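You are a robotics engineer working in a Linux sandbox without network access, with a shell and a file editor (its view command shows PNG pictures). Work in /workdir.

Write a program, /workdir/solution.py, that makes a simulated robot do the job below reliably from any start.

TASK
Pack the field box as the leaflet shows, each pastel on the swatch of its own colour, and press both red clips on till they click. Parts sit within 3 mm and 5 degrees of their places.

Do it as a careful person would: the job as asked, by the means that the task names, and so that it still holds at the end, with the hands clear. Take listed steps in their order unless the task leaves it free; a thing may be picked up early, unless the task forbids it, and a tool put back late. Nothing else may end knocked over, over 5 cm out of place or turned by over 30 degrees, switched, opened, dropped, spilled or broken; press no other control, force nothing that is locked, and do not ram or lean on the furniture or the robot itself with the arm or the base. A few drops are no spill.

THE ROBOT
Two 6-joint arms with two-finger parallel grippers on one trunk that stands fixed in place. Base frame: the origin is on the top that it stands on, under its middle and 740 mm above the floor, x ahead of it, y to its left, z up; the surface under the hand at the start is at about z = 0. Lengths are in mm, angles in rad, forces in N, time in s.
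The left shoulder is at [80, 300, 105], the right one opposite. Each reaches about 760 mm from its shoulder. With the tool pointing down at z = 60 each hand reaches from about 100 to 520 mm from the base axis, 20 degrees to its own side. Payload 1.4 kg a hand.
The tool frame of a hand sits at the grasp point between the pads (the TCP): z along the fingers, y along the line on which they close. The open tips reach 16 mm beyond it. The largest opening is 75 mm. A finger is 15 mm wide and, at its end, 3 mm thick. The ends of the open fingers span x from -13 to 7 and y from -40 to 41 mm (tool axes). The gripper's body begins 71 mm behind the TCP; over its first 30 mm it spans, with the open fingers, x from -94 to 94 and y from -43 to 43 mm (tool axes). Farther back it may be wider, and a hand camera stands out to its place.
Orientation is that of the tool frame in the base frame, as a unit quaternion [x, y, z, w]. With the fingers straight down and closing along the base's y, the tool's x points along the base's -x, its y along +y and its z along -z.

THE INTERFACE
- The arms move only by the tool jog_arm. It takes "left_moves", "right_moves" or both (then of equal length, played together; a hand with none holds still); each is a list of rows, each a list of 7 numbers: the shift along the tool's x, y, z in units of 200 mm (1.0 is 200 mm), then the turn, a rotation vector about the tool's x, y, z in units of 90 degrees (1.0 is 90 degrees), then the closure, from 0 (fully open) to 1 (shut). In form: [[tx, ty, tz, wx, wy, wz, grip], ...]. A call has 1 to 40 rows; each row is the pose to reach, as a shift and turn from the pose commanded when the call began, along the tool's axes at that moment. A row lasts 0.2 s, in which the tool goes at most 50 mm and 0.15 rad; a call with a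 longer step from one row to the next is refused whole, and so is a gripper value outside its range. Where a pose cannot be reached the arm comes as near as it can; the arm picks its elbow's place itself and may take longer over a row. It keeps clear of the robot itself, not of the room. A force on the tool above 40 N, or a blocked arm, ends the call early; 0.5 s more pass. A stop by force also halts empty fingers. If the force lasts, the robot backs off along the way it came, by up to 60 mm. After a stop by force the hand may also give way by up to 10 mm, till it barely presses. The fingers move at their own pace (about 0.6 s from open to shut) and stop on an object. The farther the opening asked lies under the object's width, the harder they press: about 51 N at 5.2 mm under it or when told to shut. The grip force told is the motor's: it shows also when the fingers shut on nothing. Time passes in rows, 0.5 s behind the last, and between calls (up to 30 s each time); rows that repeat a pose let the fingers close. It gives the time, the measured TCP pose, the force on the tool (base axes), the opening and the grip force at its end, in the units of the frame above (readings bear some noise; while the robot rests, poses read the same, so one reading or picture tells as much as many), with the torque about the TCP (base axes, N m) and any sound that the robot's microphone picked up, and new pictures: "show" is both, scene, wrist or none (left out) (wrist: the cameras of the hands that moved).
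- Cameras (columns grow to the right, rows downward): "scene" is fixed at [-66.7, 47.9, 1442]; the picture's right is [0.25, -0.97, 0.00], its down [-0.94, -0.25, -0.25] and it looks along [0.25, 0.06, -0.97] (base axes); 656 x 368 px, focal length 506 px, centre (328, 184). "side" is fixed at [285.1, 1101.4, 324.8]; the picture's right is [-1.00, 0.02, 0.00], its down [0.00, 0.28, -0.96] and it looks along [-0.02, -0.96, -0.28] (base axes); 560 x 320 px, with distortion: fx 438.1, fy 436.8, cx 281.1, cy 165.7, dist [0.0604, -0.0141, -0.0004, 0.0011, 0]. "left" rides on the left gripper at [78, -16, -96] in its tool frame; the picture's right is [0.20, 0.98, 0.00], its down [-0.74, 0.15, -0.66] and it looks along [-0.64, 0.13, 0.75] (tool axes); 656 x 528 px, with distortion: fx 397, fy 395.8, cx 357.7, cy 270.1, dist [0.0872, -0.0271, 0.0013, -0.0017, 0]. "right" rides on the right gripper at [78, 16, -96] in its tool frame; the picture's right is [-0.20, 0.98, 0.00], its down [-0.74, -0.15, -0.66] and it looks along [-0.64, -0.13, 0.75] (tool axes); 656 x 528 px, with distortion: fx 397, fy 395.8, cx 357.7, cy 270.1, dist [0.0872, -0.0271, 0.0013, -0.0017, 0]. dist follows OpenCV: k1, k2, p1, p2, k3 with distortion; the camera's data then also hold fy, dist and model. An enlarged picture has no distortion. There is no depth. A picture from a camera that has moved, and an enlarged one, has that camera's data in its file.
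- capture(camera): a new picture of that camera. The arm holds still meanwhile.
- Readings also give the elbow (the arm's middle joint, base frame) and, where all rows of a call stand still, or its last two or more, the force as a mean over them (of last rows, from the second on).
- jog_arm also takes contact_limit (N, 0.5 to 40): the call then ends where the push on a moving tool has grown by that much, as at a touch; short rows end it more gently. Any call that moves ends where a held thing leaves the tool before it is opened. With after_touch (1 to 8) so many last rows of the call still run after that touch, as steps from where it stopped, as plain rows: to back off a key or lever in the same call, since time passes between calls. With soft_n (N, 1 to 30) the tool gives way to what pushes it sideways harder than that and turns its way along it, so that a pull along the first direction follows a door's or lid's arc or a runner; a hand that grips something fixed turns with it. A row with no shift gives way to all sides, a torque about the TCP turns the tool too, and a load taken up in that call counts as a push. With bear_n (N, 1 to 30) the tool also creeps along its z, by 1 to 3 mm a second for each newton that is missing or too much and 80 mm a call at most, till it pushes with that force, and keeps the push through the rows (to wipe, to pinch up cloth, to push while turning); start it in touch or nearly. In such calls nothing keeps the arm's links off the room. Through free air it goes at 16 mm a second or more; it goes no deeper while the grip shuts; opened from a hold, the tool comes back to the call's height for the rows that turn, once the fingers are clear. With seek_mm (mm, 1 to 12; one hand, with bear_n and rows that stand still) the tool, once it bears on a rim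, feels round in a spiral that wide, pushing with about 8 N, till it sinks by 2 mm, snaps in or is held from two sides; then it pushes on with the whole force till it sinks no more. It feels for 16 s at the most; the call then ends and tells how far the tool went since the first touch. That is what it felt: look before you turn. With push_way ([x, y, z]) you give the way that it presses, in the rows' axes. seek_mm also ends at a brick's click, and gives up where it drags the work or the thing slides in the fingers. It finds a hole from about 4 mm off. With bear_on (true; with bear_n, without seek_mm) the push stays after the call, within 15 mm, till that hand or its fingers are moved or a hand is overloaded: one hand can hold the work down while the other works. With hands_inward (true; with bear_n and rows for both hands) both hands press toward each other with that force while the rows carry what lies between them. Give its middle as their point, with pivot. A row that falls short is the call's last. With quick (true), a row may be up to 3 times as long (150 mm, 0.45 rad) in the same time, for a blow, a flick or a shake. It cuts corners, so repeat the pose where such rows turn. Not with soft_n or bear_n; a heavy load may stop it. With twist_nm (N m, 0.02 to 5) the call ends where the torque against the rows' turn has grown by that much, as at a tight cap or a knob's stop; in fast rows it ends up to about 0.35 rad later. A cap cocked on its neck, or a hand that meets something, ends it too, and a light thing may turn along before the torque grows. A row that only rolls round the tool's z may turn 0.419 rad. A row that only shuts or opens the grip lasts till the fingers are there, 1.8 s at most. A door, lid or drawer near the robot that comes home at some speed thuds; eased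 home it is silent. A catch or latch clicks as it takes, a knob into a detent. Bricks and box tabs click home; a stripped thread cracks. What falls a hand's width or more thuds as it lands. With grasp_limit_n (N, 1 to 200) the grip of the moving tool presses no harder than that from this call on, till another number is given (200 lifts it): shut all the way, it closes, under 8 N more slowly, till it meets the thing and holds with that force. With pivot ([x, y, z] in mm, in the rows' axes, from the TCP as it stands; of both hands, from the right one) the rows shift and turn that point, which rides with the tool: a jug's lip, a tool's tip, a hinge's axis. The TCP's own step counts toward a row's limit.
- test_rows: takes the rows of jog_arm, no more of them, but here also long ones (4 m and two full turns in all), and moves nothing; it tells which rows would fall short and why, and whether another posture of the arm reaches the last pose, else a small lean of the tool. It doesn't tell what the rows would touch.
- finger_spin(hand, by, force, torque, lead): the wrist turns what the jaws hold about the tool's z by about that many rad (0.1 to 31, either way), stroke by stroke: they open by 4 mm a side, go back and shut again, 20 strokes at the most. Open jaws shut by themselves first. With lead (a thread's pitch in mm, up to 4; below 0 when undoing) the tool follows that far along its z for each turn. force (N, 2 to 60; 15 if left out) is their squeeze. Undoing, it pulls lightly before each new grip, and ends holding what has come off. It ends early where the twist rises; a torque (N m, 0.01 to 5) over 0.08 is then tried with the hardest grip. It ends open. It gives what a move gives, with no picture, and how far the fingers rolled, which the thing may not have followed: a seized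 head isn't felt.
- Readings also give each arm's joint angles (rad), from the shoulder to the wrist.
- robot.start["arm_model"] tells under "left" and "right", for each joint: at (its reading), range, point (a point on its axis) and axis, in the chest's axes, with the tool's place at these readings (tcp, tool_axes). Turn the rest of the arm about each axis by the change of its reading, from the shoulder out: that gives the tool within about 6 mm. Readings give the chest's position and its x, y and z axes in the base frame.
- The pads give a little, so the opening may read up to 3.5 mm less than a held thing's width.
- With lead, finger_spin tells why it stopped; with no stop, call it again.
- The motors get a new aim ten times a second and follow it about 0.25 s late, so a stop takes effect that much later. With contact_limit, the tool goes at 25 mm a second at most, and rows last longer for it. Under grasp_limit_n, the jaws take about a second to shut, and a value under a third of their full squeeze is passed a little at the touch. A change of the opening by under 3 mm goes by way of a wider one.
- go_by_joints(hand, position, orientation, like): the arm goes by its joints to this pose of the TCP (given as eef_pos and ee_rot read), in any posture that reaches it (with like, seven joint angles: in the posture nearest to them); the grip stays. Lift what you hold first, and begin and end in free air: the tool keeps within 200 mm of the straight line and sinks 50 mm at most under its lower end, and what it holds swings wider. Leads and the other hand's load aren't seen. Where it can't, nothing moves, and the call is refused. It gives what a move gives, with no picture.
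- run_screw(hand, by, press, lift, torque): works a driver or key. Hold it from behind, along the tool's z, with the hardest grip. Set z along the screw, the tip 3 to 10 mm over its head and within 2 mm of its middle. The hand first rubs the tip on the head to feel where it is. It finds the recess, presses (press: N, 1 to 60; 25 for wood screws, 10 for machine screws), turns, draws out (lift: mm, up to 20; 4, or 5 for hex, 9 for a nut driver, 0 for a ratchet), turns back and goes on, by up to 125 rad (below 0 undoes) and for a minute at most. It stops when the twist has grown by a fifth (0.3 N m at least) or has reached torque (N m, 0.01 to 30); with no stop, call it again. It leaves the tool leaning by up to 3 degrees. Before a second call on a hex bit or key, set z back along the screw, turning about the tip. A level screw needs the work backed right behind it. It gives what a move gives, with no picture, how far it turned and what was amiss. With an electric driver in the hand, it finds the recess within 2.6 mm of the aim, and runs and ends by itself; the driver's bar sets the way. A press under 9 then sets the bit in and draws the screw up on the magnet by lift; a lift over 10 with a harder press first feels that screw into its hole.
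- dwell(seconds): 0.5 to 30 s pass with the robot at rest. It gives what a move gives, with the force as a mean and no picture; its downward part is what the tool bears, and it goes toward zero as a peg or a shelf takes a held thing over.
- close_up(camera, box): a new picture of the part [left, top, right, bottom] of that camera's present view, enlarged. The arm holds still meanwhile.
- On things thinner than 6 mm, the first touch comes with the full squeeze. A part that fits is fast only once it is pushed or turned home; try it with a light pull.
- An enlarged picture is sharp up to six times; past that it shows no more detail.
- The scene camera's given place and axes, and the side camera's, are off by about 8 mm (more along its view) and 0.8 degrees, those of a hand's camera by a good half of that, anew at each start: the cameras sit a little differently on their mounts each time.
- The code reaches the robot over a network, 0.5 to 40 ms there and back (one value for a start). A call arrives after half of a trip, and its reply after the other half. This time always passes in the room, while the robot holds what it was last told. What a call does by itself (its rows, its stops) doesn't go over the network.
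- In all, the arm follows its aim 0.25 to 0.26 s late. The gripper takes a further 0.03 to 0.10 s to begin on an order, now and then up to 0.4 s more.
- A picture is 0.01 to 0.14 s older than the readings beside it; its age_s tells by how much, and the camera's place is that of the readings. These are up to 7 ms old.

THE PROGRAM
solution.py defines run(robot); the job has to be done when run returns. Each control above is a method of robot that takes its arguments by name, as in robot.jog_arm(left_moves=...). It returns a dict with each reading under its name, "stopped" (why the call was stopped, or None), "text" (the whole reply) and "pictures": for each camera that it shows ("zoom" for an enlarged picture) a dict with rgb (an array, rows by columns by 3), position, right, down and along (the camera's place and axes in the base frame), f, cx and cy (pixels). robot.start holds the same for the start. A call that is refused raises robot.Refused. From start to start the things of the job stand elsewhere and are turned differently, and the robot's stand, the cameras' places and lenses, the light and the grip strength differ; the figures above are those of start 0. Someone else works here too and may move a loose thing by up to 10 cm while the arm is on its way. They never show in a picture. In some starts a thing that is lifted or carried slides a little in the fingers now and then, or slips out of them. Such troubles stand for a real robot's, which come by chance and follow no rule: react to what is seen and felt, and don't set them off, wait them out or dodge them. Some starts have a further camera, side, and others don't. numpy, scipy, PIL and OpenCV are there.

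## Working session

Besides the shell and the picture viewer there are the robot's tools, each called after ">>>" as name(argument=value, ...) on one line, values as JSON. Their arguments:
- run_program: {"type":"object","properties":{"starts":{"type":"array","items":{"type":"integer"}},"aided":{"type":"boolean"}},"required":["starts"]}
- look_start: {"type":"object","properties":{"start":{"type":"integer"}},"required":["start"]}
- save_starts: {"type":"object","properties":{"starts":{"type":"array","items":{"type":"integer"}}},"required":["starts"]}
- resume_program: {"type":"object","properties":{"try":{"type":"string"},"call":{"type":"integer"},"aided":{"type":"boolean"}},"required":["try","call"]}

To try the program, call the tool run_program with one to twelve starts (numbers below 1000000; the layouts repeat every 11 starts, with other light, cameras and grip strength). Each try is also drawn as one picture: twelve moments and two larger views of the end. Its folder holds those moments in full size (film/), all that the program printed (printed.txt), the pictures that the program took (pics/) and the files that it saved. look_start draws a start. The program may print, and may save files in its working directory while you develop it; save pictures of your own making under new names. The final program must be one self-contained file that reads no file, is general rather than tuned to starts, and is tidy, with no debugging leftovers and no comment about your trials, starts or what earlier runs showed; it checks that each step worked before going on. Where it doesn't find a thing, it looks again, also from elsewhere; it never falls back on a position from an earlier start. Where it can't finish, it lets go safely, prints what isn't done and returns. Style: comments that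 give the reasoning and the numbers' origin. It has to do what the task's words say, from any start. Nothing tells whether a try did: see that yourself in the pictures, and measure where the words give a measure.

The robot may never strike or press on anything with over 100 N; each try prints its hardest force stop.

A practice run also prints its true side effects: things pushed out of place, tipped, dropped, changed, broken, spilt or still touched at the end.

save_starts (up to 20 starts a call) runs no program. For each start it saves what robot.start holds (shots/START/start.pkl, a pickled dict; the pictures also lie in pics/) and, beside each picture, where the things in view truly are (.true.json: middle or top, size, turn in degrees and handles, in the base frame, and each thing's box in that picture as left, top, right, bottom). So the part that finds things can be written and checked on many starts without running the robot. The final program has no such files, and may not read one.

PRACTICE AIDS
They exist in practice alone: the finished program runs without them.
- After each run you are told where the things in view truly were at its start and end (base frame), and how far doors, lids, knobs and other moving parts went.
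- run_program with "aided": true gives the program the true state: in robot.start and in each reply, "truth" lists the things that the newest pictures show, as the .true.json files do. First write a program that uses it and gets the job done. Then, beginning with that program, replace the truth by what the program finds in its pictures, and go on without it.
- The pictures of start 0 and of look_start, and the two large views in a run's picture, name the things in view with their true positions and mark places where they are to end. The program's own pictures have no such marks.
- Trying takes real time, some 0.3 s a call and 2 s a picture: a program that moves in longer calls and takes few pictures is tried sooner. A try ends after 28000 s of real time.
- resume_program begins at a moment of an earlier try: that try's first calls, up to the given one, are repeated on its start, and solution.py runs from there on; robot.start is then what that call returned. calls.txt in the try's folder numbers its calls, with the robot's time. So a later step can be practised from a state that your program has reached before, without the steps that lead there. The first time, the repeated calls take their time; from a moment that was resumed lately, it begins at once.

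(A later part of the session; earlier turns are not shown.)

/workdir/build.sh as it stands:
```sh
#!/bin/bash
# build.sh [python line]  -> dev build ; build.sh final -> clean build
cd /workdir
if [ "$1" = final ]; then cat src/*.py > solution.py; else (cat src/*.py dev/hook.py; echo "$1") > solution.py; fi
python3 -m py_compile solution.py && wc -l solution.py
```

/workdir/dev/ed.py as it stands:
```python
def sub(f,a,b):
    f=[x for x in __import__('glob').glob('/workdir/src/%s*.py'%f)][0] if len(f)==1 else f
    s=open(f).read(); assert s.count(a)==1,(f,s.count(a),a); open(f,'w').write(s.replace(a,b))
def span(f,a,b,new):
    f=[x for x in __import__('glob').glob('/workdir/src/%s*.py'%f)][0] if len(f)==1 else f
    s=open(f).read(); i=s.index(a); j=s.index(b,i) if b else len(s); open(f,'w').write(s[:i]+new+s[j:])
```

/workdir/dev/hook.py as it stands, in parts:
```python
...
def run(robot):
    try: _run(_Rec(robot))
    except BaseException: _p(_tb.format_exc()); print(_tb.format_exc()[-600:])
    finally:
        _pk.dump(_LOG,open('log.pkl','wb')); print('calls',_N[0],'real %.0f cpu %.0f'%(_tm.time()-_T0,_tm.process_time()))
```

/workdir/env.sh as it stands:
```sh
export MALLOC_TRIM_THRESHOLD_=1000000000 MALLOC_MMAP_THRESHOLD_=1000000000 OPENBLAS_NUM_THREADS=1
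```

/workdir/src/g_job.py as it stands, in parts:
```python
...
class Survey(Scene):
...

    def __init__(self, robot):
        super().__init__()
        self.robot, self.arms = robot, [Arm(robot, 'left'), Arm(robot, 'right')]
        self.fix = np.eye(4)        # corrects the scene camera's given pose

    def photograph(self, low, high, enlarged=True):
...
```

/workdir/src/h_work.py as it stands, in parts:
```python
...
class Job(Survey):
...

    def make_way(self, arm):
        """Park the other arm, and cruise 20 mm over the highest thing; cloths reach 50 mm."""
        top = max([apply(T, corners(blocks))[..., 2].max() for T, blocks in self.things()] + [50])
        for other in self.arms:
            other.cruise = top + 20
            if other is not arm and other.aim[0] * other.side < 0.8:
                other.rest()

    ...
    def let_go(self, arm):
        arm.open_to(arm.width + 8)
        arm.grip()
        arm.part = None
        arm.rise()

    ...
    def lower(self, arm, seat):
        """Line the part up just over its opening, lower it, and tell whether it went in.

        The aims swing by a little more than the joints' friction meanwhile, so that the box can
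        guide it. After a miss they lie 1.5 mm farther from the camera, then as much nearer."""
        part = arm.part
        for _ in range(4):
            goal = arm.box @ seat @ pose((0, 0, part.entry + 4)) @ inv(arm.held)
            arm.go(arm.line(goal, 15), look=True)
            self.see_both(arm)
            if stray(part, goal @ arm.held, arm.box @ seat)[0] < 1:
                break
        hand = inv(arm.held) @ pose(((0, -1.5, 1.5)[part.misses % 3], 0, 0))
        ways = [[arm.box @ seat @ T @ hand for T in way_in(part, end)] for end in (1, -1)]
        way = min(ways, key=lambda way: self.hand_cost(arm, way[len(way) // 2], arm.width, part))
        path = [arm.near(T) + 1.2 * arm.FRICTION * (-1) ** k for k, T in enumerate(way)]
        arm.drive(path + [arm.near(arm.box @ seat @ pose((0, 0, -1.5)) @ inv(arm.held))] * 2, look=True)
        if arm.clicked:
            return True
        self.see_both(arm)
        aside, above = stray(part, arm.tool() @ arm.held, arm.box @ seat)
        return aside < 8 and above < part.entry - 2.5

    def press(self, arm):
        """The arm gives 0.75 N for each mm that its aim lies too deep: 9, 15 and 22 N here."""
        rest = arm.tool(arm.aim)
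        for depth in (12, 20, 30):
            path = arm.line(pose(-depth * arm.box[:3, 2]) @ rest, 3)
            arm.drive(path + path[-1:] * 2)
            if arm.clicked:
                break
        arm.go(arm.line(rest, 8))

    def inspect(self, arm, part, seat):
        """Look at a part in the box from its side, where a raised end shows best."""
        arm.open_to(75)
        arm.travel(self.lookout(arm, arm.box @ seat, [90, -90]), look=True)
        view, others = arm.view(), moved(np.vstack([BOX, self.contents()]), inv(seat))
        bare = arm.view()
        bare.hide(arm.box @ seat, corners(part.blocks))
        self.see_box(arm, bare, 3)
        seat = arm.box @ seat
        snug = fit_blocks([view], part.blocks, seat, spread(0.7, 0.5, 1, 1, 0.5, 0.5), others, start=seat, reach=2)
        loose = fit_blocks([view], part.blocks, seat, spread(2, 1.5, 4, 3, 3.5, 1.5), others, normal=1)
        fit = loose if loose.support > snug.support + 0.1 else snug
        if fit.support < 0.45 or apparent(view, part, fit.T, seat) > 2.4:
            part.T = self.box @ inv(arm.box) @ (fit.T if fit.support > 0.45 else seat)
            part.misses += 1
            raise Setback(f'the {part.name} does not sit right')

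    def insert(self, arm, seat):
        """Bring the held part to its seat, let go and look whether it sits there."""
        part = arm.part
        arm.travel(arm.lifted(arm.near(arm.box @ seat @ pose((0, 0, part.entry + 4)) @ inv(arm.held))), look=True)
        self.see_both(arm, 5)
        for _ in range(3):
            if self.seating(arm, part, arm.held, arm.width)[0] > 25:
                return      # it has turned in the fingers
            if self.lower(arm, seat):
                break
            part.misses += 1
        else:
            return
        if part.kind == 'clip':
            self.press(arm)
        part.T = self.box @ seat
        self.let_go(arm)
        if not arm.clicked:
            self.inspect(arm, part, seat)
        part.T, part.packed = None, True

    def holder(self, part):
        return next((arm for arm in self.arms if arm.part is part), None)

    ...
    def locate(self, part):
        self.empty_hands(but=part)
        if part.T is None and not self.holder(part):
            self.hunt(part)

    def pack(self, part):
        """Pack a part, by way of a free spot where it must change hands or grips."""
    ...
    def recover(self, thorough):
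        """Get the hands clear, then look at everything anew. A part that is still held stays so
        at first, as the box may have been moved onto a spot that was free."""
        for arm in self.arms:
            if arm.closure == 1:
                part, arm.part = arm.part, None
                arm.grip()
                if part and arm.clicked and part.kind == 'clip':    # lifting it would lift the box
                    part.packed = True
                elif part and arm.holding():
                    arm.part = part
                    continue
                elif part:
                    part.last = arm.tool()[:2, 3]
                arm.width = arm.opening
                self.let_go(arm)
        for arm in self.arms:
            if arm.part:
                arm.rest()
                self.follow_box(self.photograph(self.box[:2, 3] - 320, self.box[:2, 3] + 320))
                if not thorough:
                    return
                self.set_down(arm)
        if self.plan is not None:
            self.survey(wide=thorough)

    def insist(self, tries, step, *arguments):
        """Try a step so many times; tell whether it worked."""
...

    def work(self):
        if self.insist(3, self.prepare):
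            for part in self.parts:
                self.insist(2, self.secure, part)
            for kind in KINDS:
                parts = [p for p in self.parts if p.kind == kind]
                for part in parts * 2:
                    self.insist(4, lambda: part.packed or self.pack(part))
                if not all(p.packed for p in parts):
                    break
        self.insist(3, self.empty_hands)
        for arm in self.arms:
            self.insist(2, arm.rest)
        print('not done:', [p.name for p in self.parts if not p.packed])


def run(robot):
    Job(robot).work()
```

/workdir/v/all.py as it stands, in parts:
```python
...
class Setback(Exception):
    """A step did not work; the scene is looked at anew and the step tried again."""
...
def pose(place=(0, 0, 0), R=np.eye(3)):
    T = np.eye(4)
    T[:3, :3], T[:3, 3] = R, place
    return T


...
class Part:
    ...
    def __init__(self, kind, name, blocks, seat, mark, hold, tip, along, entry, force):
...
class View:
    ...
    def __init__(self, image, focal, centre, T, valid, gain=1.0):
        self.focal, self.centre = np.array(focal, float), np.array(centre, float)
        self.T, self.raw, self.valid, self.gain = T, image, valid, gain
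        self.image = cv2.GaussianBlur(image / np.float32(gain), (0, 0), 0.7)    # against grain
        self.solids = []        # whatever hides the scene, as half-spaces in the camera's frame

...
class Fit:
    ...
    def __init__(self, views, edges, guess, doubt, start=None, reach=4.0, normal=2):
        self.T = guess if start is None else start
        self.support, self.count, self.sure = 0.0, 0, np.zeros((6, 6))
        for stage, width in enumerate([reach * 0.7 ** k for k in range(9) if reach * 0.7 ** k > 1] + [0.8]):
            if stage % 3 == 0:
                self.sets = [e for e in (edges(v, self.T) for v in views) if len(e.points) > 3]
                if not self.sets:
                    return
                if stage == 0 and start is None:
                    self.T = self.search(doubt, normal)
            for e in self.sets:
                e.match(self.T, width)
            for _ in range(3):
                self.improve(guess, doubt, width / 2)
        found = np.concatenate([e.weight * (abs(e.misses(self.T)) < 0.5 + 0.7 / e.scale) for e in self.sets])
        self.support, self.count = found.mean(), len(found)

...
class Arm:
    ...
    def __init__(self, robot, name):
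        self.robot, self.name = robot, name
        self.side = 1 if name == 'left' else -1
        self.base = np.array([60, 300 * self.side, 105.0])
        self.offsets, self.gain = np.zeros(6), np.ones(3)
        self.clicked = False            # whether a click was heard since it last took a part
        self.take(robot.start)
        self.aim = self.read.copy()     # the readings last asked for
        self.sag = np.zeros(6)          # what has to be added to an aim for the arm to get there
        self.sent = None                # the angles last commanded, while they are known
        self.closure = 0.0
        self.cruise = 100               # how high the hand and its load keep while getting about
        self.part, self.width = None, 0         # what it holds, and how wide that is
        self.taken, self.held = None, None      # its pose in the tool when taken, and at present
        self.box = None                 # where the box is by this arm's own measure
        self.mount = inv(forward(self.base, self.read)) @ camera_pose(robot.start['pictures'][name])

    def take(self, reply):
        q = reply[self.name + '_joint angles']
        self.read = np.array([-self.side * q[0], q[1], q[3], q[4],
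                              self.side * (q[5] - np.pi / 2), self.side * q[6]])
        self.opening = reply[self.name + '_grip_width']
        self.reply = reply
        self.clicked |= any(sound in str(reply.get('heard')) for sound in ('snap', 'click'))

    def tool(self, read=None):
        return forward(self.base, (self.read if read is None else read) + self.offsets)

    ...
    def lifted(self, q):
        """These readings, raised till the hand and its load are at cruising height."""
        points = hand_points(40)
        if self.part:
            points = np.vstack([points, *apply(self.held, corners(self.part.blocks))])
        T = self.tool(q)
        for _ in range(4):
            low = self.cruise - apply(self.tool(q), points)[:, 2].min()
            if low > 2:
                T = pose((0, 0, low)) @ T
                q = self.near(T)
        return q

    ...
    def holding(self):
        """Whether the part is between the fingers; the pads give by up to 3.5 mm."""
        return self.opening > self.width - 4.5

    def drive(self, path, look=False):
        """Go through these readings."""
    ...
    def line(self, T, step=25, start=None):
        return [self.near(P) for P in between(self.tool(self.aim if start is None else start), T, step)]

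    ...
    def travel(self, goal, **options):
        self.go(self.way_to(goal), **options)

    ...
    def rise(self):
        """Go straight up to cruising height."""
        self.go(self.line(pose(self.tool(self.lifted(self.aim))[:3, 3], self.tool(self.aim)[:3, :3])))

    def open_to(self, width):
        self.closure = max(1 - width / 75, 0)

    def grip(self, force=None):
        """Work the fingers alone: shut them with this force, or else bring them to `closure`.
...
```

```bash
cd /workdir; . ./env.sh; cat dev/ed.py; PYTHONPATH=dev python3 - <<'E'
from ed import *
sub('e',"""        self.clicked = False            # whether a click was heard since it last took a part
""","""        self.clicked = False            # whether the clip that it last took has snapped and stayed on
        self.clicks = 0                 # all snaps heard while it moved, less the pops
""")
sub('e',"""        self.clicked |= any(sound in str(reply.get('heard')) for sound in ('snap', 'click'))
""","""        snaps, pops = (str(reply.get('heard')).count(sound) for sound in ('snap', 'pop'))
        self.clicked = (self.clicked or snaps > 0) and not pops     # a clip pops as it comes loose
        self.clicks += snaps - pops
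""")
sub('h',"""    def make_way(self, arm):""","""    def __init__(self, robot):
        super().__init__(robot)
        self.presses = {}       # for each clip on the box: which arm pressed it, and from where

    def make_way(self, arm):""")
sub('h',"""        return aside < 8 and above < part.entry - 2.5
""","""        return aside < 8 and above < min(part.entry - 2.5, 12)      # else an end may be on the rim
""")
span('h',"    def press(self, arm):","    def inspect(self",'''    def press(self, arm):
        """Press a clip on with the open fingertips, beside its handle. Fingers that grip it may
        pull it loose again, which takes only some 8 N. The arm gives 0.75 N for each mm that its
        aim lies too deep: about 12, 16 and 22 N here."""
        arm.open_to(arm.width + 8)
        arm.grip()
        rest = arm.tool(arm.aim)
        for depth in (16, 22, 30):
            path = arm.line(pose((0, 0, -depth)) @ rest, 3)
            arm.drive(path + path[-1:] * 2)
            if arm.clicked:
                break
        arm.go(arm.line(rest, 8))

    def fastened(self):
        return sum(arm.clicks for arm in self.arms)

    def fasten(self):
        """Press the clips anew if the sounds tell that one is loose; they do not tell which."""
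        clips = [part for part in self.presses if part.packed]
        for part in clips:
            if self.fastened() < len(clips):
                arm, aim = self.presses[part]
                self.make_way(arm)
                arm.open_to(75)
                arm.travel(aim, settle=True)
                arm.clicked, arm.width = False, 2 * part.hold[3]
                self.press(arm)
                arm.rise()
        if self.fastened() < len(clips):
            raise Setback('a clip has not clicked')

''')
sub('h',"""        if part.kind == 'clip':
            self.press(arm)
        part.T = self.box @ seat
        self.let_go(arm)
""","""        part.T = self.box @ seat
        if part.kind == 'clip':
            self.presses[part] = arm, arm.aim
            self.press(arm)
        # Until it has been looked at, it may stand on the rim.
        arm.cruise = max(arm.cruise, self.box[2, 3] + RIM + part.blocks[:, 5].max() + 8)
        self.let_go(arm)
""")
sub('h',"""            if arm.closure == 1:
                part, arm.part = arm.part, None
                arm.grip()
                if part and arm.clicked and part.kind == 'clip':    # lifting it would lift the box
                    part.packed = True
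                elif part and arm.holding():
""","""            if arm.part or arm.closure == 1:
                part, arm.part = arm.part, None
                arm.grip()
                if part and arm.clicked and part.kind == 'clip':    # lifting it would lift the box
                    part.T, part.packed = None, True
                    self.presses.setdefault(part, (arm, arm.aim))
                elif part and arm.closure == 1 and arm.holding():
""")
sub('h',"""        for _ in range(4):
            self.locate(part)""","""        for _ in range(3):
            self.locate(part)""")
span('h',"    def work(self):","def run(robot)",'''    def work(self):
        """Follow the leaflet. No step begins before the one before it is complete."""
        if self.insist(3, self.prepare):
            for part in self.parts:
                self.insist(2, self.secure, part)
            for kind in KINDS:
                if kind in KINDS[2:]:       # the pastels have left room to set things down
                    self.insist(2, self.survey)
                parts = [p for p in self.parts if p.kind == kind]
                for part in parts * 2:
                    self.insist(4, lambda: part.packed or self.pack(part))
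                if not all(p.packed for p in parts):
                    break
        self.insist(3, self.empty_hands)
        self.insist(2, self.fasten)
        for arm in self.arms:
            self.insist(2, arm.rest)
        left = [p.name for p in self.parts if not p.packed]
        if left:
            print('Not packed:', ', '.join(left))
        elif self.fastened() < len(self.presses):
            print('All is packed, but a clip has not clicked.')
        else:
            print('All is packed, and both clips have clicked.')


''')
E
./build.sh ""
```

```text
def sub(f,a,b):
    f=[x for x in __import__('glob').glob('/workdir/src/%s*.py'%f)][0] if len(f)==1 else f
    s=open(f).read(); assert s.count(a)==1,(f,s.count(a),a); open(f,'w').write(s.replace(a,b))
def span(f,a,b,new):
    f=[x for x in __import__('glob').glob('/workdir/src/%s*.py'%f)][0] if len(f)==1 else f
    s=open(f).read(); i=s.index(a); j=s.index(b,i) if b else len(s); open(f,'w').write(s[:i]+new+s[j:])
1941 solution.py
```

>>> run_program(starts=[33,34,35,36,37,38,39,40,41,42,43,44])

```text
start 33: the program ran to its end; ended at 1184 s after 415 calls; force stops 0; side effects: none; picture: runs/026_start33/film.png
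truly, at the start (base frame, mm): field box middle [297.0, 200.0, 28.0], turned -90.0 degrees; chunky pastel middle [101.0, 142.0, 9.0], turned -115.0 degrees; chunky pastel middle [529.0, -118.0, 13.0], turned -141.0 degrees; chunky pastel middle [68.0, -122.0, 9.0], turned -10.0 degrees; chunky pastel middle [438.0, -190.0, 17.0], turned 169.0 degrees; chunky pastel middle [343.0, 14.0, 17.0], turned 66.0 degrees; chunky pastel middle [348.0, -70.0, 17.0], turned 179.0 degrees; chunky pastel middle [462.0, -120.0, 17.0], turned -45.0 degrees; chunky pastel middle [260.0, -95.0, 17.0], turned 122.0 degrees; chunky pastel middle [454.0, -13.0, 17.0], turned -41.0 degrees; chunky pastel middle [133.0, 61.0, 9.0], turned 129.0 degrees; chunky pastel middle [491.0, 101.0, 17.0], turned -64.0 degrees; chunky pastel middle [153.0, -61.0, 9.0], turned -86.0 degrees; foam-lined cover middle [183.0, 495.0, 21.0], turned -44.0 degrees; foam-lined cover middle [355.0, 450.0, 22.0], turned 0.0 degrees; foam-lined cover middle [463.0, 450.0, 22.0], turned 0.0 degrees
truly, at the end (base frame, mm): field box middle [296.0, 200.0, 28.0], turned -90.0 degrees; chunky pastel middle [346.0, 291.0, 29.0], turned -90.0 degrees; chunky pastel middle [313.0, 292.0, 29.0], turned -90.0 degrees; chunky pastel middle [279.0, 292.0, 29.0], turned 90.0 degrees; chunky pastel middle [248.0, 291.0, 29.0], turned 90.0 degrees; chunky pastel middle [347.0, 201.0, 29.0], turned -90.0 degrees; chunky pastel middle [281.0, 199.0, 29.0], turned -90.0 degrees; chunky pastel middle [314.0, 107.0, 29.0], turned 90.0 degrees; chunky pastel middle [280.0, 107.0, 29.0], turned -90.0 degrees; chunky pastel middle [247.0, 108.0, 29.0], turned -90.0 degrees; foam-lined cover middle [295.0, 201.0, 51.0],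 turned 90.0 degrees; foam-lined cover middle [296.0, 293.0, 51.0], turned 90.0 degrees; foam-lined cover middle [297.0, 108.0, 51.0], turned -90.0 degrees; divider middle [297.0, 246.0, 32.0], turned -90.0 degrees; divider middle [297.0, 154.0, 32.0], turned 90.0 degrees; spring clip middle [296.0, 246.0, 49.0], turned 90.0 degrees
All is packed, and both clips have clicked.
calls 415 real 1432 cpu 167

start 34: the program ran to its end; ended at 1407 s after 638 calls; force stops 0; side effects: none; picture: runs/026_start34/film.png
truly, at the start (base frame, mm): field box middle [297.0, 200.0, 28.0], turned -90.0 degrees; chunky pastel middle [116.0, 53.0, 9.0], turned 161.0 degrees; chunky pastel middle [655.0, -69.0, 9.0], turned -120.0 degrees; chunky pastel middle [313.0, -8.0, 17.0], turned -93.0 degrees; chunky pastel middle [494.0, 24.0, 17.0], turned 133.0 degrees; chunky pastel middle [475.0, 120.0, 17.0], turned 69.0 degrees; chunky pastel middle [369.0, 22.0, 17.0], turned -6.0 degrees; chunky pastel middle [168.0, -40.0, 9.0], turned -97.0 degrees; chunky pastel middle [177.0, 167.0, 9.0], turned 105.0 degrees; chunky pastel middle [266.0, -1.0, 17.0], turned 64.0 degrees; chunky pastel middle [239.0, -77.0, 17.0], turned -81.0 degrees; chunky pastel middle [576.0, -61.0, 9.0], turned -17.0 degrees; chunky pastel middle [194.0, -145.0, 16.0], turned -146.0 degrees; foam-lined cover middle [177.0, 455.0, 20.0], turned -131.0 degrees; foam-lined cover middle [355.0, 450.0, 22.0], turned 0.0 degrees; foam-lined cover middle [463.0, 450.0, 22.0], turned 0.0 degrees
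truly, at the end (base frame, mm): field box middle [296.0, 200.0, 28.0], turned -90.0 degrees; chunky pastel middle [346.0, 291.0, 29.0], turned 90.0 degrees; chunky pastel middle [313.0, 292.0, 29.0], turned 90.0 degrees; chunky pastel middle [279.0, 292.0, 29.0], turned -91.0 degrees; chunky pastel middle [247.0, 291.0, 29.0], turned 90.0 degrees; chunky pastel middle [346.0, 199.0, 29.0], turned 90.0 degrees; chunky pastel middle [312.0, 199.0, 29.0], turned -90.0 degrees; chunky pastel middle [279.0, 199.0, 29.0], turned -90.0 degrees; chunky pastel middle [247.0, 200.0, 29.0], turned -90.0 degrees; chunky pastel middle [345.0, 107.0, 29.0], turned 90.0 degrees; chunky pastel middle [313.0, 107.0, 29.0], turned -90.0 degrees; chunky pastel middle [279.0, 108.0, 29.0], turned 90.0 degrees; chunky pastel middle [247.0, 109.0, 29.0], turned 90.0 degrees; foam-lined cover middle [295.0, 199.0, 51.0], turned -90.0 degrees; foam-lined cover middle [295.0, 291.0, 51.0], turned 90.0 degrees; foam-lined cover middle [295.0, 107.0, 51.0], turned -90.0 degrees
trying anew: the left arm was stopped: out of reach
trying anew: no grip on the purple pastel serves to pack it
trying anew: no grip on the clip 1 serves to pack it
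All is packed, and both clips have clicked.
calls 638 real 1705 cpu 235

start 35: the program ran to its end; ended at 1728 s after 555 calls; force stops 0; side effects: none; picture: runs/026_start35/film.png
truly, at the start (base frame, mm): field box middle [239.0, 104.0, 33.0], turned 176.0 degrees; chunky pastel middle [400.0, 111.0, 17.0], turned -94.0 degrees; chunky pastel middle [457.0, -8.0, 17.0], turned -90.0 degrees; chunky pastel middle [553.0, -50.0, 9.0], turned -180.0 degrees; chunky pastel middle [179.0, -132.0, 9.0], turned 79.0 degrees; chunky pastel middle [491.0, 199.0, 17.0], turned -57.0 degrees; chunky pastel middle [330.0, -9.0, 17.0], turned 80.0 degrees; chunky pastel middle [500.0, 36.0, 17.0], turned 105.0 degrees; chunky pastel middle [488.0, -176.0, 17.0], turned 143.0 degrees; chunky pastel middle [256.0, -13.0, 17.0], turned 48.0 degrees; chunky pastel middle [377.0, -72.0, 17.0], turned -169.0 degrees; chunky pastel middle [288.0, -95.0, 17.0], turned -67.0 degrees; chunky pastel middle [473.0, -102.0, 17.0], turned -150.0 degrees; foam-lined cover middle [332.0, 281.0, 22.0], turned 90.0 degrees; foam-lined cover middle [355.0, 450.0, 22.0], turned 0.0 degrees; foam-lined cover middle [463.0, 450.0, 22.0], turned 0.0 degrees
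truly, at the end (base frame, mm): field box middle [235.0, 96.0, 27.0], turned 172.0 degrees; chunky pastel middle [324.0, 67.0, 28.0], turned 171.0 degrees; chunky pastel middle [333.0, 132.0, 28.0], turned 171.0 degrees; chunky pastel middle [228.0, 47.0, 27.0], turned -8.0 degrees; chunky pastel middle [233.0, 80.0, 27.0], turned -7.0 degrees; chunky pastel middle [238.0, 112.0, 27.0], turned 171.0 degrees; chunky pastel middle [242.0, 145.0, 27.0], turned -8.0 degrees; chunky pastel middle [138.0, 60.0, 26.0], turned 172.0 degrees; chunky pastel middle [142.0, 92.0, 26.0], turned 172.0 degrees; chunky pastel middle [147.0, 126.0, 26.0], turned -8.0 degrees; foam-lined cover middle [235.0, 96.0, 50.0], turned -8.0 degrees; foam-lined cover middle [326.0, 83.0, 51.0], turned -8.0 degrees; foam-lined cover middle [143.0, 109.0, 48.0], turned -8.0 degrees; divider middle [189.0, 101.0, 29.0], turned 172.0 degrees; divider middle [280.0, 89.0, 31.0], turned 172.0 degrees; spring clip middle [189.0, 102.0, 47.0], turned 172.0 degrees
trying anew: the clip 2 is nowhere to be seen
trying anew: the clip 2 is nowhere to be seen
All is packed, and both clips have clicked.
calls 555 real 1872 cpu 322

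start 36: the program ran to its end; ended at 1302 s after 464 calls; force stops 0; side effects: none; picture: runs/026_start36/film.png
truly, at the start (base frame, mm): field box middle [297.0, 200.0, 28.0], turned -90.0 degrees; chunky pastel middle [350.0, -90.0, 17.0], turned 35.0 degrees; chunky pastel middle [177.0, 10.0, 8.0], turned 88.0 degrees; chunky pastel middle [93.0, 147.0, 9.0], turned -78.0 degrees; chunky pastel middle [435.0, -156.0, 17.0], turned -3.0 degrees; chunky pastel middle [348.0, 19.0, 17.0], turned 150.0 degrees; chunky pastel middle [442.0, -100.0, 17.0], turned -100.0 degrees; chunky pastel middle [481.0, 84.0, 17.0], turned -148.0 degrees; chunky pastel middle [319.0, -142.0, 17.0], turned 1.0 degrees; chunky pastel middle [510.0, -28.0, 17.0], turned -96.0 degrees; chunky pastel middle [148.0, 163.0, 9.0], turned 77.0 degrees; chunky pastel middle [451.0, -8.0, 17.0], turned 94.0 degrees; chunky pastel middle [183.0, -86.0, 14.0], turned -154.0 degrees; foam-lined cover middle [176.0, 476.0, 20.0], turned 13.0 degrees; foam-lined cover middle [355.0, 450.0, 22.0], turned 0.0 degrees; foam-lined cover middle [463.0, 450.0, 22.0], turned 0.0 degrees
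truly, at the end (base frame, mm): field box middle [297.0, 200.0, 28.0], turned -90.0 degrees; chunky pastel middle [347.0, 291.0, 29.0], turned 90.0 degrees; chunky pastel middle [313.0, 291.0, 28.0], turned 89.0 degrees; chunky pastel middle [280.0, 292.0, 29.0], turned -90.0 degrees; chunky pastel middle [247.0, 291.0, 29.0], turned -91.0 degrees; chunky pastel middle [280.0, 199.0, 28.0], turned -91.0 degrees; chunky pastel middle [247.0, 201.0, 29.0], turned 90.0 degrees; chunky pastel middle [346.0, 108.0, 29.0], turned 90.0 degrees; chunky pastel middle [281.0, 109.0, 29.0], turned 90.0 degrees; chunky pastel middle [247.0, 107.0, 29.0], turned -90.0 degrees; foam-lined cover middle [296.0, 291.0, 51.0], turned 90.0 degrees; foam-lined cover middle [296.0, 108.0, 51.0], turned -90.0 degrees; foam-lined cover middle [296.0, 199.0, 51.0], turned 89.0 degrees; divider middle [297.0, 246.0, 32.0], turned -90.0 degrees; divider middle [297.0, 153.0, 32.0], turned 90.0 degrees; spring clip middle [297.0, 154.0, 49.0], turned -90.0 degrees
trying anew: the left arm was stopped: stopped in row 9 (left hand): the held thing left the tool; the commanded pose is now the measured one
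All is packed, and both clips have clicked.
calls 464 real 1560 cpu 191

start 37: the program ran to its end; ended at 1100 s after 391 calls; force stops 0; side effects: none; picture: runs/026_start37/film.png
truly, at the start (base frame, mm): field box middle [297.0, 200.0, 28.0], turned -90.0 degrees; chunky pastel middle [240.0, -107.0, 17.0], turned -164.0 degrees; chunky pastel middle [409.0, 252.0, 17.0], turned -92.0 degrees; chunky pastel middle [114.0, 131.0, 9.0], turned -18.0 degrees; chunky pastel middle [150.0, -80.0, 9.0], turned -65.0 degrees; chunky pastel middle [332.0, -85.0, 17.0], turned -157.0 degrees; chunky pastel middle [603.0, -93.0, 9.0], turned 68.0 degrees; chunky pastel middle [457.0, -1.0, 17.0], turned -25.0 degrees; chunky pastel middle [69.0, -139.0, 9.0], turned -128.0 degrees; chunky pastel middle [248.0, 24.0, 17.0], turned -159.0 degrees; chunky pastel middle [87.0, 51.0, 9.0], turned 150.0 degrees; chunky pastel middle [491.0, 257.0, 17.0], turned 154.0 degrees; chunky pastel middle [450.0, -220.0, 13.0], turned -135.0 degrees; foam-lined cover middle [247.0, 450.0, 22.0], turned 0.0 degrees; foam-lined cover middle [355.0, 450.0, 22.0], turned 0.0 degrees; foam-lined cover middle [463.0, 450.0, 22.0], turned 0.0 degrees
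truly, at the end (base frame, mm): field box middle [297.0, 200.0, 28.0], turned -90.0 degrees; chunky pastel middle [347.0, 291.0, 29.0], turned -91.0 degrees; chunky pastel middle [281.0, 292.0, 29.0], turned -91.0 degrees; chunky pastel middle [247.0, 292.0, 29.0], turned -90.0 degrees; chunky pastel middle [347.0, 199.0, 29.0], turned -91.0 degrees; chunky pastel middle [314.0, 200.0, 29.0], turned 90.0 degrees; chunky pastel middle [280.0, 200.0, 29.0], turned -89.0 degrees; chunky pastel middle [247.0, 199.0, 29.0], turned -91.0 degrees; chunky pastel middle [346.0, 109.0, 29.0], turned -90.0 degrees; chunky pastel middle [313.0, 107.0, 29.0], turned 90.0 degrees; chunky pastel middle [280.0, 107.0, 29.0], turned 90.0 degrees; chunky pastel middle [248.0, 108.0, 29.0], turned -90.0 degrees; foam-lined cover middle [297.0, 199.0, 51.0], turned 90.0 degrees; foam-lined cover middle [297.0, 293.0, 51.0], turned 90.0 degrees; foam-lined cover middle [297.0, 108.0, 51.0], turned -90.0 degrees; divider middle [297.0, 246.0, 32.0], turned -90.0 degrees
All is packed, and both clips have clicked.
calls 391 real 1364 cpu 156

start 38: the program ran to its end; ended at 1030 s after 601 calls; force stops 0; side effects: none; picture: runs/026_start38/film.png
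truly, at the start (base frame, mm): field box middle [297.0, 200.0, 28.0], turned -90.0 degrees; chunky pastel middle [43.0, 119.0, 9.0], turned 89.0 degrees; chunky pastel middle [457.0, -8.0, 17.0], turned -90.0 degrees; chunky pastel middle [342.0, -90.0, 17.0], turned -48.0 degrees; chunky pastel middle [90.0, -114.0, 9.0], turned 127.0 degrees; chunky pastel middle [605.0, -55.0, 9.0], turned 9.0 degrees; chunky pastel middle [280.0, -31.0, 17.0], turned -51.0 degrees; chunky pastel middle [201.0, -13.0, 17.0], turned -24.0 degrees; chunky pastel middle [445.0, -178.0, 17.0], turned 52.0 degrees; chunky pastel middle [529.0, -101.0, 13.0], turned 176.0 degrees; chunky pastel middle [488.0, 72.0, 17.0], turned 76.0 degrees; chunky pastel middle [468.0, 148.0, 17.0], turned 96.0 degrees; chunky pastel middle [110.0, 154.0, 9.0], turned 129.0 degrees; foam-lined cover middle [162.0, 469.0, 20.0], turned -61.0 degrees; foam-lined cover middle [355.0, 450.0, 22.0], turned 0.0 degrees; foam-lined cover middle [463.0, 450.0, 22.0], turned 0.0 degrees
truly, at the end (base frame, mm): field box middle [297.0, 200.0, 28.0], turned -90.0 degrees; chunky pastel middle [43.0, 119.0, 9.0], turned 89.0 degrees; chunky pastel middle [457.0, -8.0, 17.0], turned -90.0 degrees; chunky pastel middle [342.0, -90.0, 17.0], turned -48.0 degrees; chunky pastel middle [90.0, -114.0, 9.0], turned 127.0 degrees; chunky pastel middle [605.0, -55.0, 9.0], turned 9.0 degrees; chunky pastel middle [280.0, -31.0, 17.0], turned -51.0 degrees; chunky pastel middle [201.0, -13.0, 17.0], turned -24.0 degrees; chunky pastel middle [445.0, -178.0, 17.0], turned 52.0 degrees; chunky pastel middle [529.0, -101.0, 13.0], turned 176.0 degrees; chunky pastel middle [488.0, 72.0, 17.0], turned 76.0 degrees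; chunky pastel middle [468.0, 148.0, 17.0], turned 96.0 degrees; chunky pastel middle [110.0, 154.0, 9.0], turned 129.0 degrees; foam-lined cover middle [162.0, 469.0, 20.0], turned -61.0 degrees; foam-lined cover middle [355.0, 450.0, 22.0], turned 0.0 degrees; foam-lined cover middle [463.0, 450.0, 22.0], turned 0.0 degrees
trying anew: the divider 2 is not where it was
trying anew: no arm gets at the divider 2
trying anew: no grip on the divider 2 serves to pack it
trying anew: no grip on the divider 2 serves to pack it
trying anew: no grip on the divider 2 serves to pack it
trying anew: no grip on the divider 2 serves to pack it
trying anew: no grip on the divider 2 serves to pack it
trying anew: no grip on the divider 2 serves to pack it
Not packed: divider 2, pink pastel, red pastel, orange pastel, yellow pastel, purple pastel, blue pastel, teal pastel, green pastel, black pastel, brown pastel, grey pastel, white pastel, cover 1, cover 2, cover 3, clip 1, clip 2
calls 601 real 1477 cpu 286

start 39: the program ran to its end; ended at 2169 s after 1698 calls; force stops 0; side effects: none; picture: runs/026_start39/film.png
truly, at the start (base frame, mm): field box middle [297.0, 200.0, 28.0], turned -90.0 degrees; chunky pastel middle [383.0, 10.0, 17.0], turned -139.0 degrees; chunky pastel middle [494.0, -4.0, 17.0], turned -84.0 degrees; chunky pastel middle [620.0, -113.0, 9.0], turned -81.0 degrees; chunky pastel middle [452.0, -198.0, 17.0], turned -108.0 degrees; chunky pastel middle [281.0, -14.0, 17.0], turned -109.0 degrees; chunky pastel middle [375.0, -100.0, 17.0], turned 78.0 degrees; chunky pastel middle [281.0, -114.0, 17.0], turned 54.0 degrees; chunky pastel middle [157.0, 106.0, 9.0], turned -122.0 degrees; chunky pastel middle [478.0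, 77.0, 17.0], turned -133.0 degrees; chunky pastel middle [126.0, 2.0, 9.0], turned 27.0 degrees; chunky pastel middle [110.0, -128.0, 9.0], turned -143.0 degrees; chunky pastel middle [221.0, -9.0, 17.0], turned 26.0 degrees; foam-lined cover middle [190.0, 473.0, 21.0], turned -78.0 degrees; foam-lined cover middle [355.0, 450.0, 22.0], turned 0.0 degrees; foam-lined cover middle [463.0, 450.0, 22.0], turned 0.0 degrees
truly, at the end (base frame, mm): field box middle [290.0, 207.0, 28.0], turned -88.0 degrees; chunky pastel middle [304.0, 298.0, 29.0], turned -89.0 degrees; chunky pastel middle [271.0, 297.0, 29.0], turned 92.0 degrees; chunky pastel middle [341.0, 209.0, 29.0], turned 91.0 degrees; chunky pastel middle [275.0, 206.0, 28.0], turned -89.0 degrees; chunky pastel middle [241.0, 205.0, 29.0], turned 91.0 degrees; chunky pastel middle [343.0, 115.0, 29.0], turned -89.0 degrees; chunky pastel middle [311.0, 115.0, 29.0], turned -88.0 degrees; chunky pastel middle [278.0, 114.0, 29.0], turned -88.0 degrees; chunky pastel middle [244.0, 114.0, 29.0], turned 92.0 degrees; foam-lined cover middle [288.0, 298.0, 51.0], turned 92.0 degrees; foam-lined cover middle [290.0, 207.0, 51.0], turned 91.0 degrees; foam-lined cover middle [294.0, 114.0, 51.0], turned -88.0 degrees; divider middle [291.0, 161.0, 32.0], turned -88.0 degrees; divider middle [289.0, 253.0, 32.0], turned -88.0 degrees; spring clip middle [289.0, 253.0, 49.0], turned -88.0 degrees
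trying anew: the left arm was stopped: stopped in row 9 (left hand): the held thing left the tool; the commanded pose is now the measured one
trying anew: the left arm was stopped: stopped in row 9 (left hand): the held thing left the tool; the commanded pose is now the measured one
trying anew: no grip on the blue pastel serves to pack it
trying anew: no grip on the blue pastel serves to pack it
trying anew: no grip on the teal pastel serves to pack it
trying anew: no grip on the teal pastel serves to pack it
trying anew: no grip on the teal pastel serves to pack it
trying anew: no grip on the teal pastel serves to pack it
All is packed, and both clips have clicked.
calls 1698 real 2705 cpu 494

start 40: the program ran to its end; ended at 1074 s after 379 calls; force stops 0; side effects: none; picture: runs/026_start40/film.png
truly, at the start (base frame, mm): field box middle [297.0, 200.0, 28.0], turned -90.0 degrees; chunky pastel middle [291.0, -2.0, 17.0], turned -23.0 degrees; chunky pastel middle [477.0, 9.0, 17.0], turned -90.0 degrees; chunky pastel middle [495.0, 98.0, 17.0], turned 145.0 degrees; chunky pastel middle [110.0, 73.0, 9.0], turned -106.0 degrees; chunky pastel middle [572.0, -89.0, 9.0], turned 114.0 degrees; chunky pastel middle [401.0, -53.0, 17.0], turned 67.0 degrees; chunky pastel middle [318.0, -74.0, 17.0], turned -35.0 degrees; chunky pastel middle [484.0, 159.0, 17.0], turned -156.0 degrees; chunky pastel middle [244.0, -135.0, 17.0], turned -46.0 degrees; chunky pastel middle [95.0, -6.0, 9.0], turned -22.0 degrees; chunky pastel middle [488.0, -161.0, 17.0], turned -92.0 degrees; chunky pastel middle [118.0, 168.0, 9.0], turned -63.0 degrees; foam-lined cover middle [168.0, 454.0, 19.0], turned 14.0 degrees; foam-lined cover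 middle [355.0, 450.0, 22.0], turned 0.0 degrees; foam-lined cover middle [463.0, 450.0, 22.0], turned 0.0 degrees
truly, at the end (base frame, mm): field box middle [297.0, 200.0, 28.0], turned -90.0 degrees; chunky pastel middle [347.0, 291.0, 29.0], turned -91.0 degrees; chunky pastel middle [314.0, 293.0, 29.0], turned 90.0 degrees; chunky pastel middle [280.0, 291.0, 29.0], turned 90.0 degrees; chunky pastel middle [248.0, 293.0, 29.0], turned 90.0 degrees; chunky pastel middle [313.0, 200.0, 29.0], turned 90.0 degrees; chunky pastel middle [281.0, 199.0, 29.0], turned -90.0 degrees; chunky pastel middle [249.0, 201.0, 29.0], turned 90.0 degrees; chunky pastel middle [346.0, 107.0, 29.0], turned -90.0 degrees; chunky pastel middle [313.0, 108.0, 29.0], turned -91.0 degrees; chunky pastel middle [281.0, 109.0, 29.0], turned 90.0 degrees; chunky pastel middle [248.0, 109.0, 29.0], turned -90.0 degrees; foam-lined cover middle [298.0, 108.0, 51.0], turned -91.0 degrees; foam-lined cover middle [297.0, 293.0, 51.0], turned 90.0 degrees; foam-lined cover middle [297.0, 201.0, 51.0], turned 89.0 degrees; divider middle [297.0, 246.0, 32.0], turned -90.0 degrees
All is packed, and both clips have clicked.
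calls 379 real 1371 cpu 157

start 41: the program ran to its end; ended at 1290 s after 608 calls; force stops 0; side effects: none; picture: runs/026_start41/film.png
truly, at the start (base frame, mm): field box middle [297.0, 200.0, 28.0], turned -90.0 degrees; chunky pastel middle [413.0, -194.0, 17.0], turned 87.0 degrees; chunky pastel middle [595.0, -106.0, 9.0], turned -109.0 degrees; chunky pastel middle [219.0, -25.0, 17.0], turned -166.0 degrees; chunky pastel middle [471.0, -92.0, 17.0], turned 148.0 degrees; chunky pastel middle [166.0, -121.0, 9.0], turned 15.0 degrees; chunky pastel middle [366.0, -3.0, 17.0], turned -58.0 degrees; chunky pastel middle [459.0, -6.0, 17.0], turned -7.0 degrees; chunky pastel middle [35.0, -149.0, 9.0], turned 170.0 degrees; chunky pastel middle [464.0, -148.0, 17.0], turned -22.0 degrees; chunky pastel middle [302.0, -93.0, 17.0], turned -5.0 degrees; chunky pastel middle [140.0, 216.0, 9.0], turned -38.0 degrees; chunky pastel middle [74.0, 75.0, 9.0], turned 168.0 degrees; foam-lined cover middle [228.0, 585.0, 22.0], turned 159.0 degrees; foam-lined cover middle [355.0, 450.0, 22.0], turned 0.0 degrees; foam-lined cover middle [463.0, 450.0, 22.0], turned 0.0 degrees
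truly, at the end (base frame, mm): field box middle [297.0, 200.0, 28.0], turned -90.0 degrees; chunky pastel middle [348.0, 291.0, 29.0], turned 90.0 degrees; chunky pastel middle [314.0, 291.0, 29.0], turned -91.0 degrees; chunky pastel middle [280.0, 291.0, 29.0], turned -89.0 degrees; chunky pastel middle [347.0, 199.0, 29.0], turned 89.0 degrees; chunky pastel middle [313.0, 199.0, 29.0], turned -90.0 degrees; chunky pastel middle [280.0, 199.0, 29.0], turned -90.0 degrees; chunky pastel middle [247.0, 199.0, 29.0], turned 91.0 degrees; chunky pastel middle [347.0, 107.0, 29.0], turned -90.0 degrees; chunky pastel middle [313.0, 108.0, 29.0], turned -90.0 degrees; chunky pastel middle [280.0, 107.0, 29.0], turned -90.0 degrees; foam-lined cover middle [297.0, 199.0, 51.0], turned -90.0 degrees; foam-lined cover middle [297.0, 291.0, 51.0], turned 90.0 degrees; foam-lined cover middle [298.0, 107.0, 51.0], turned -90.0 degrees; divider middle [298.0, 246.0, 32.0], turned -90.0 degrees; divider middle [298.0, 154.0, 32.0], turned -90.0 degrees
trying anew: the divider 2 is not where it was
trying anew: the purple pastel is not where it was
All is packed, and both clips have clicked.
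calls 608 real 1637 cpu 215

start 42: the program ran to its end; ended at 1129 s after 414 calls; force stops 0; side effects: none; picture: runs/026_start42/film.png
truly, at the start (base frame, mm): field box middle [297.0, 200.0, 28.0], turned -90.0 degrees; chunky pastel middle [393.0, -10.0, 17.0], turned 156.0 degrees; chunky pastel middle [485.0, 157.0, 17.0], turned -164.0 degrees; chunky pastel middle [145.0, 190.0, 9.0], turned -58.0 degrees; chunky pastel middle [126.0, -85.0, 9.0], turned 172.0 degrees; chunky pastel middle [521.0, -156.0, 14.0], turned 166.0 degrees; chunky pastel middle [450.0, -38.0, 17.0], turned 92.0 degrees; chunky pastel middle [307.0, -35.0, 17.0], turned 9.0 degrees; chunky pastel middle [563.0, -89.0, 9.0], turned -37.0 degrees; chunky pastel middle [105.0, 73.0, 9.0], turned 75.0 degrees; chunky pastel middle [450.0, -198.0, 17.0], turned -113.0 degrees; chunky pastel middle [479.0, 59.0, 17.0], turned -58.0 degrees; chunky pastel middle [166.0, -28.0, 9.0], turned 144.0 degrees; foam-lined cover middle [189.0, 494.0, 21.0], turned -56.0 degrees; foam-lined cover middle [355.0, 450.0, 22.0], turned 0.0 degrees; foam-lined cover middle [463.0, 450.0, 22.0], turned 0.0 degrees
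truly, at the end (base frame, mm): field box middle [297.0, 200.0, 28.0], turned -90.0 degrees; chunky pastel middle [313.0, 292.0, 29.0], turned -91.0 degrees; chunky pastel middle [248.0, 292.0, 29.0], turned 89.0 degrees; chunky pastel middle [314.0, 199.0, 29.0], turned 89.0 degrees; chunky pastel middle [281.0, 201.0, 29.0], turned -90.0 degrees; chunky pastel middle [248.0, 200.0, 29.0], turned 89.0 degrees; chunky pastel middle [346.0, 107.0, 29.0], turned 90.0 degrees; chunky pastel middle [313.0, 109.0, 29.0], turned -90.0 degrees; chunky pastel middle [279.0, 107.0, 29.0], turned -90.0 degrees; chunky pastel middle [248.0, 108.0, 29.0], turned 89.0 degrees; foam-lined cover middle [296.0, 200.0, 51.0], turned 90.0 degrees; foam-lined cover middle [296.0, 293.0, 51.0], turned 90.0 degrees; foam-lined cover middle [298.0, 109.0, 51.0], turned -90.0 degrees; divider middle [297.0, 246.0, 32.0], turned -90.0 degrees; divider middle [298.0, 154.0, 32.0], turned 90.0 degrees; spring clip middle [297.0, 154.0, 49.0], turned 90.0 degrees
All is packed, and both clips have clicked.
calls 414 real 1441 cpu 163

start 43: the program ran to its end; ended at 708 s after 281 calls; force stops 1, the hardest at 40 N; side effects: none; picture: runs/026_start43/film.png
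truly, at the start (base frame, mm): field box middle [297.0, 200.0, 28.0], turned -90.0 degrees; chunky pastel middle [494.0, 220.0, 17.0], turned -172.0 degrees; chunky pastel middle [454.0, -55.0, 17.0], turned -43.0 degrees; chunky pastel middle [485.0, 151.0, 17.0], turned -133.0 degrees; chunky pastel middle [477.0, 57.0, 17.0], turned -131.0 degrees; chunky pastel middle [227.0, -7.0, 17.0], turned 85.0 degrees; chunky pastel middle [381.0, -88.0, 17.0], turned 41.0 degrees; chunky pastel middle [467.0, -168.0, 17.0], turned -170.0 degrees; chunky pastel middle [108.0, 2.0, 9.0], turned 85.0 degrees; chunky pastel middle [136.0, 102.0, 9.0], turned 64.0 degrees; chunky pastel middle [346.0, -29.0, 17.0], turned 13.0 degrees; chunky pastel middle [138.0, -64.0, 9.0], turned 23.0 degrees; chunky pastel middle [177.0, -126.0, 13.0], turned -139.0 degrees; foam-lined cover middle [172.0, 488.0, 20.0], turned 90.0 degrees; foam-lined cover middle [355.0, 450.0, 22.0], turned 0.0 degrees; foam-lined cover middle [463.0, 450.0, 22.0], turned 0.0 degrees
truly, at the end (base frame, mm): field box middle [278.0, 547.0, 47.0], turned -30.0 degrees; chunky pastel middle [494.0, 220.0, 17.0], turned -172.0 degrees; chunky pastel middle [454.0, -55.0, 17.0], turned -43.0 degrees; chunky pastel middle [485.0, 151.0, 17.0], turned -133.0 degrees; chunky pastel middle [477.0, 57.0, 17.0], turned -131.0 degrees; chunky pastel middle [227.0, -7.0, 17.0], turned 85.0 degrees; chunky pastel middle [381.0, -88.0, 17.0], turned 41.0 degrees; chunky pastel middle [467.0, -168.0, 17.0], turned -170.0 degrees; chunky pastel middle [108.0, 2.0, 9.0], turned 85.0 degrees; chunky pastel middle [136.0, 102.0, 9.0], turned 64.0 degrees; chunky pastel middle [346.0, -29.0, 17.0], turned 13.0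 degrees; chunky pastel middle [138.0, -64.0, 9.0], turned 23.0 degrees; chunky pastel middle [177.0, -126.0, 13.0], turned -139.0 degrees; foam-lined cover middle [172.0, 488.0, 20.0], turned 90.0 degrees; foam-lined cover middle [355.0, 455.0, 22.0], turned -1.0 degrees; foam-lined cover middle [463.0, 450.0, 22.0], turned 0.0 degrees
trying anew: the divider 1 does not sit right
trying anew: the box is not where it was
while recovering: the box is not in sight
trying anew: the box is not where it was
while recovering: the box is not in sight
trying anew: the box is not where it was
while recovering: the box is not in sight
trying anew: the box is not where it was
while recovering: the box is not in sight
trying anew: the box is not where it was
while recovering: the box is not in sight
trying anew: the box is not where it was
while recovering: the box is not in sight
trying anew: the box is not where it was
while recovering: the box is not in sight
trying anew: the left arm was stopped: stopped in row 1 (left hand): the force on the tool passed its limit at 40 N (the readings are from after the stop); the commanded pose is now the measured one
trying anew: the divider 2 is not where it was
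trying anew: the divider 2 is not where it was
trying anew: the right arm fell short of its aim
trying anew: the right arm fell short of its aim
Not packed: divider 2, pink pastel, red pastel, orange pastel, yellow pastel, purple pastel, blue pastel, teal pastel, green pastel, black pastel, brown pastel, grey pastel, white pastel, cover 1, cover 2, cover 3, clip 1, clip 2
calls 281 real 1189 cpu 233

start 44: the program ran to its end; ended at 1694 s after 780 calls; force stops 0; side effects: none; picture: runs/026_start44/film.png
truly, at the start (base frame, mm): field box middle [297.0, 200.0, 28.0], turned -90.0 degrees; chunky pastel middle [101.0, 142.0, 9.0], turned -115.0 degrees; chunky pastel middle [529.0, -118.0, 13.0], turned -141.0 degrees; chunky pastel middle [68.0, -122.0, 9.0], turned -10.0 degrees; chunky pastel middle [438.0, -190.0, 17.0], turned 169.0 degrees; chunky pastel middle [343.0, 14.0, 17.0], turned 66.0 degrees; chunky pastel middle [348.0, -70.0, 17.0], turned 179.0 degrees; chunky pastel middle [462.0, -120.0, 17.0], turned -45.0 degrees; chunky pastel middle [260.0, -95.0, 17.0], turned 122.0 degrees; chunky pastel middle [454.0, -13.0, 17.0], turned -41.0 degrees; chunky pastel middle [133.0, 61.0, 9.0], turned 129.0 degrees; chunky pastel middle [491.0, 101.0, 17.0], turned -64.0 degrees; chunky pastel middle [153.0, -61.0, 9.0], turned -86.0 degrees; foam-lined cover middle [183.0, 495.0, 21.0], turned -44.0 degrees; foam-lined cover middle [355.0, 450.0, 22.0], turned 0.0 degrees; foam-lined cover middle [463.0, 450.0, 22.0], turned 0.0 degrees
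truly, at the end (base frame, mm): field box middle [297.0, 200.0, 28.0], turned -90.0 degrees; chunky pastel middle [313.0, 292.0, 29.0], turned -90.0 degrees; chunky pastel middle [280.0, 291.0, 29.0], turned -91.0 degrees; chunky pastel middle [247.0, 292.0, 29.0], turned 90.0 degrees; chunky pastel middle [346.0, 200.0, 29.0], turned -90.0 degrees; chunky pastel middle [313.0, 199.0, 29.0], turned 89.0 degrees; chunky pastel middle [281.0, 200.0, 29.0], turned -91.0 degrees; chunky pastel middle [247.0, 199.0, 29.0], turned 90.0 degrees; chunky pastel middle [347.0, 107.0, 29.0], turned -90.0 degrees; chunky pastel middle [313.0, 107.0, 29.0], turned 89.0 degrees; chunky pastel middle [280.0, 107.0, 29.0], turned -91.0 degrees; chunky pastel middle [248.0, 109.0, 29.0], turned -90.0 degrees; foam-lined cover middle [297.0, 201.0, 51.0], turned 90.0 degrees; foam-lined cover middle [297.0, 292.0, 51.0], turned 90.0 degrees; foam-lined cover middle [297.0, 107.0, 51.0], turned -90.0 degrees; divider middle [297.0, 154.0, 32.0], turned -90.0 degrees
trying anew: no grip on the divider 1 serves to pack it
trying anew: no grip on the divider 1 serves to pack it
trying anew: no grip on the divider 1 serves to pack it
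trying anew: no grip on the clip 1 serves to pack it
All is packed, and both clips have clicked.
calls 780 real 1869 cpu 256
```

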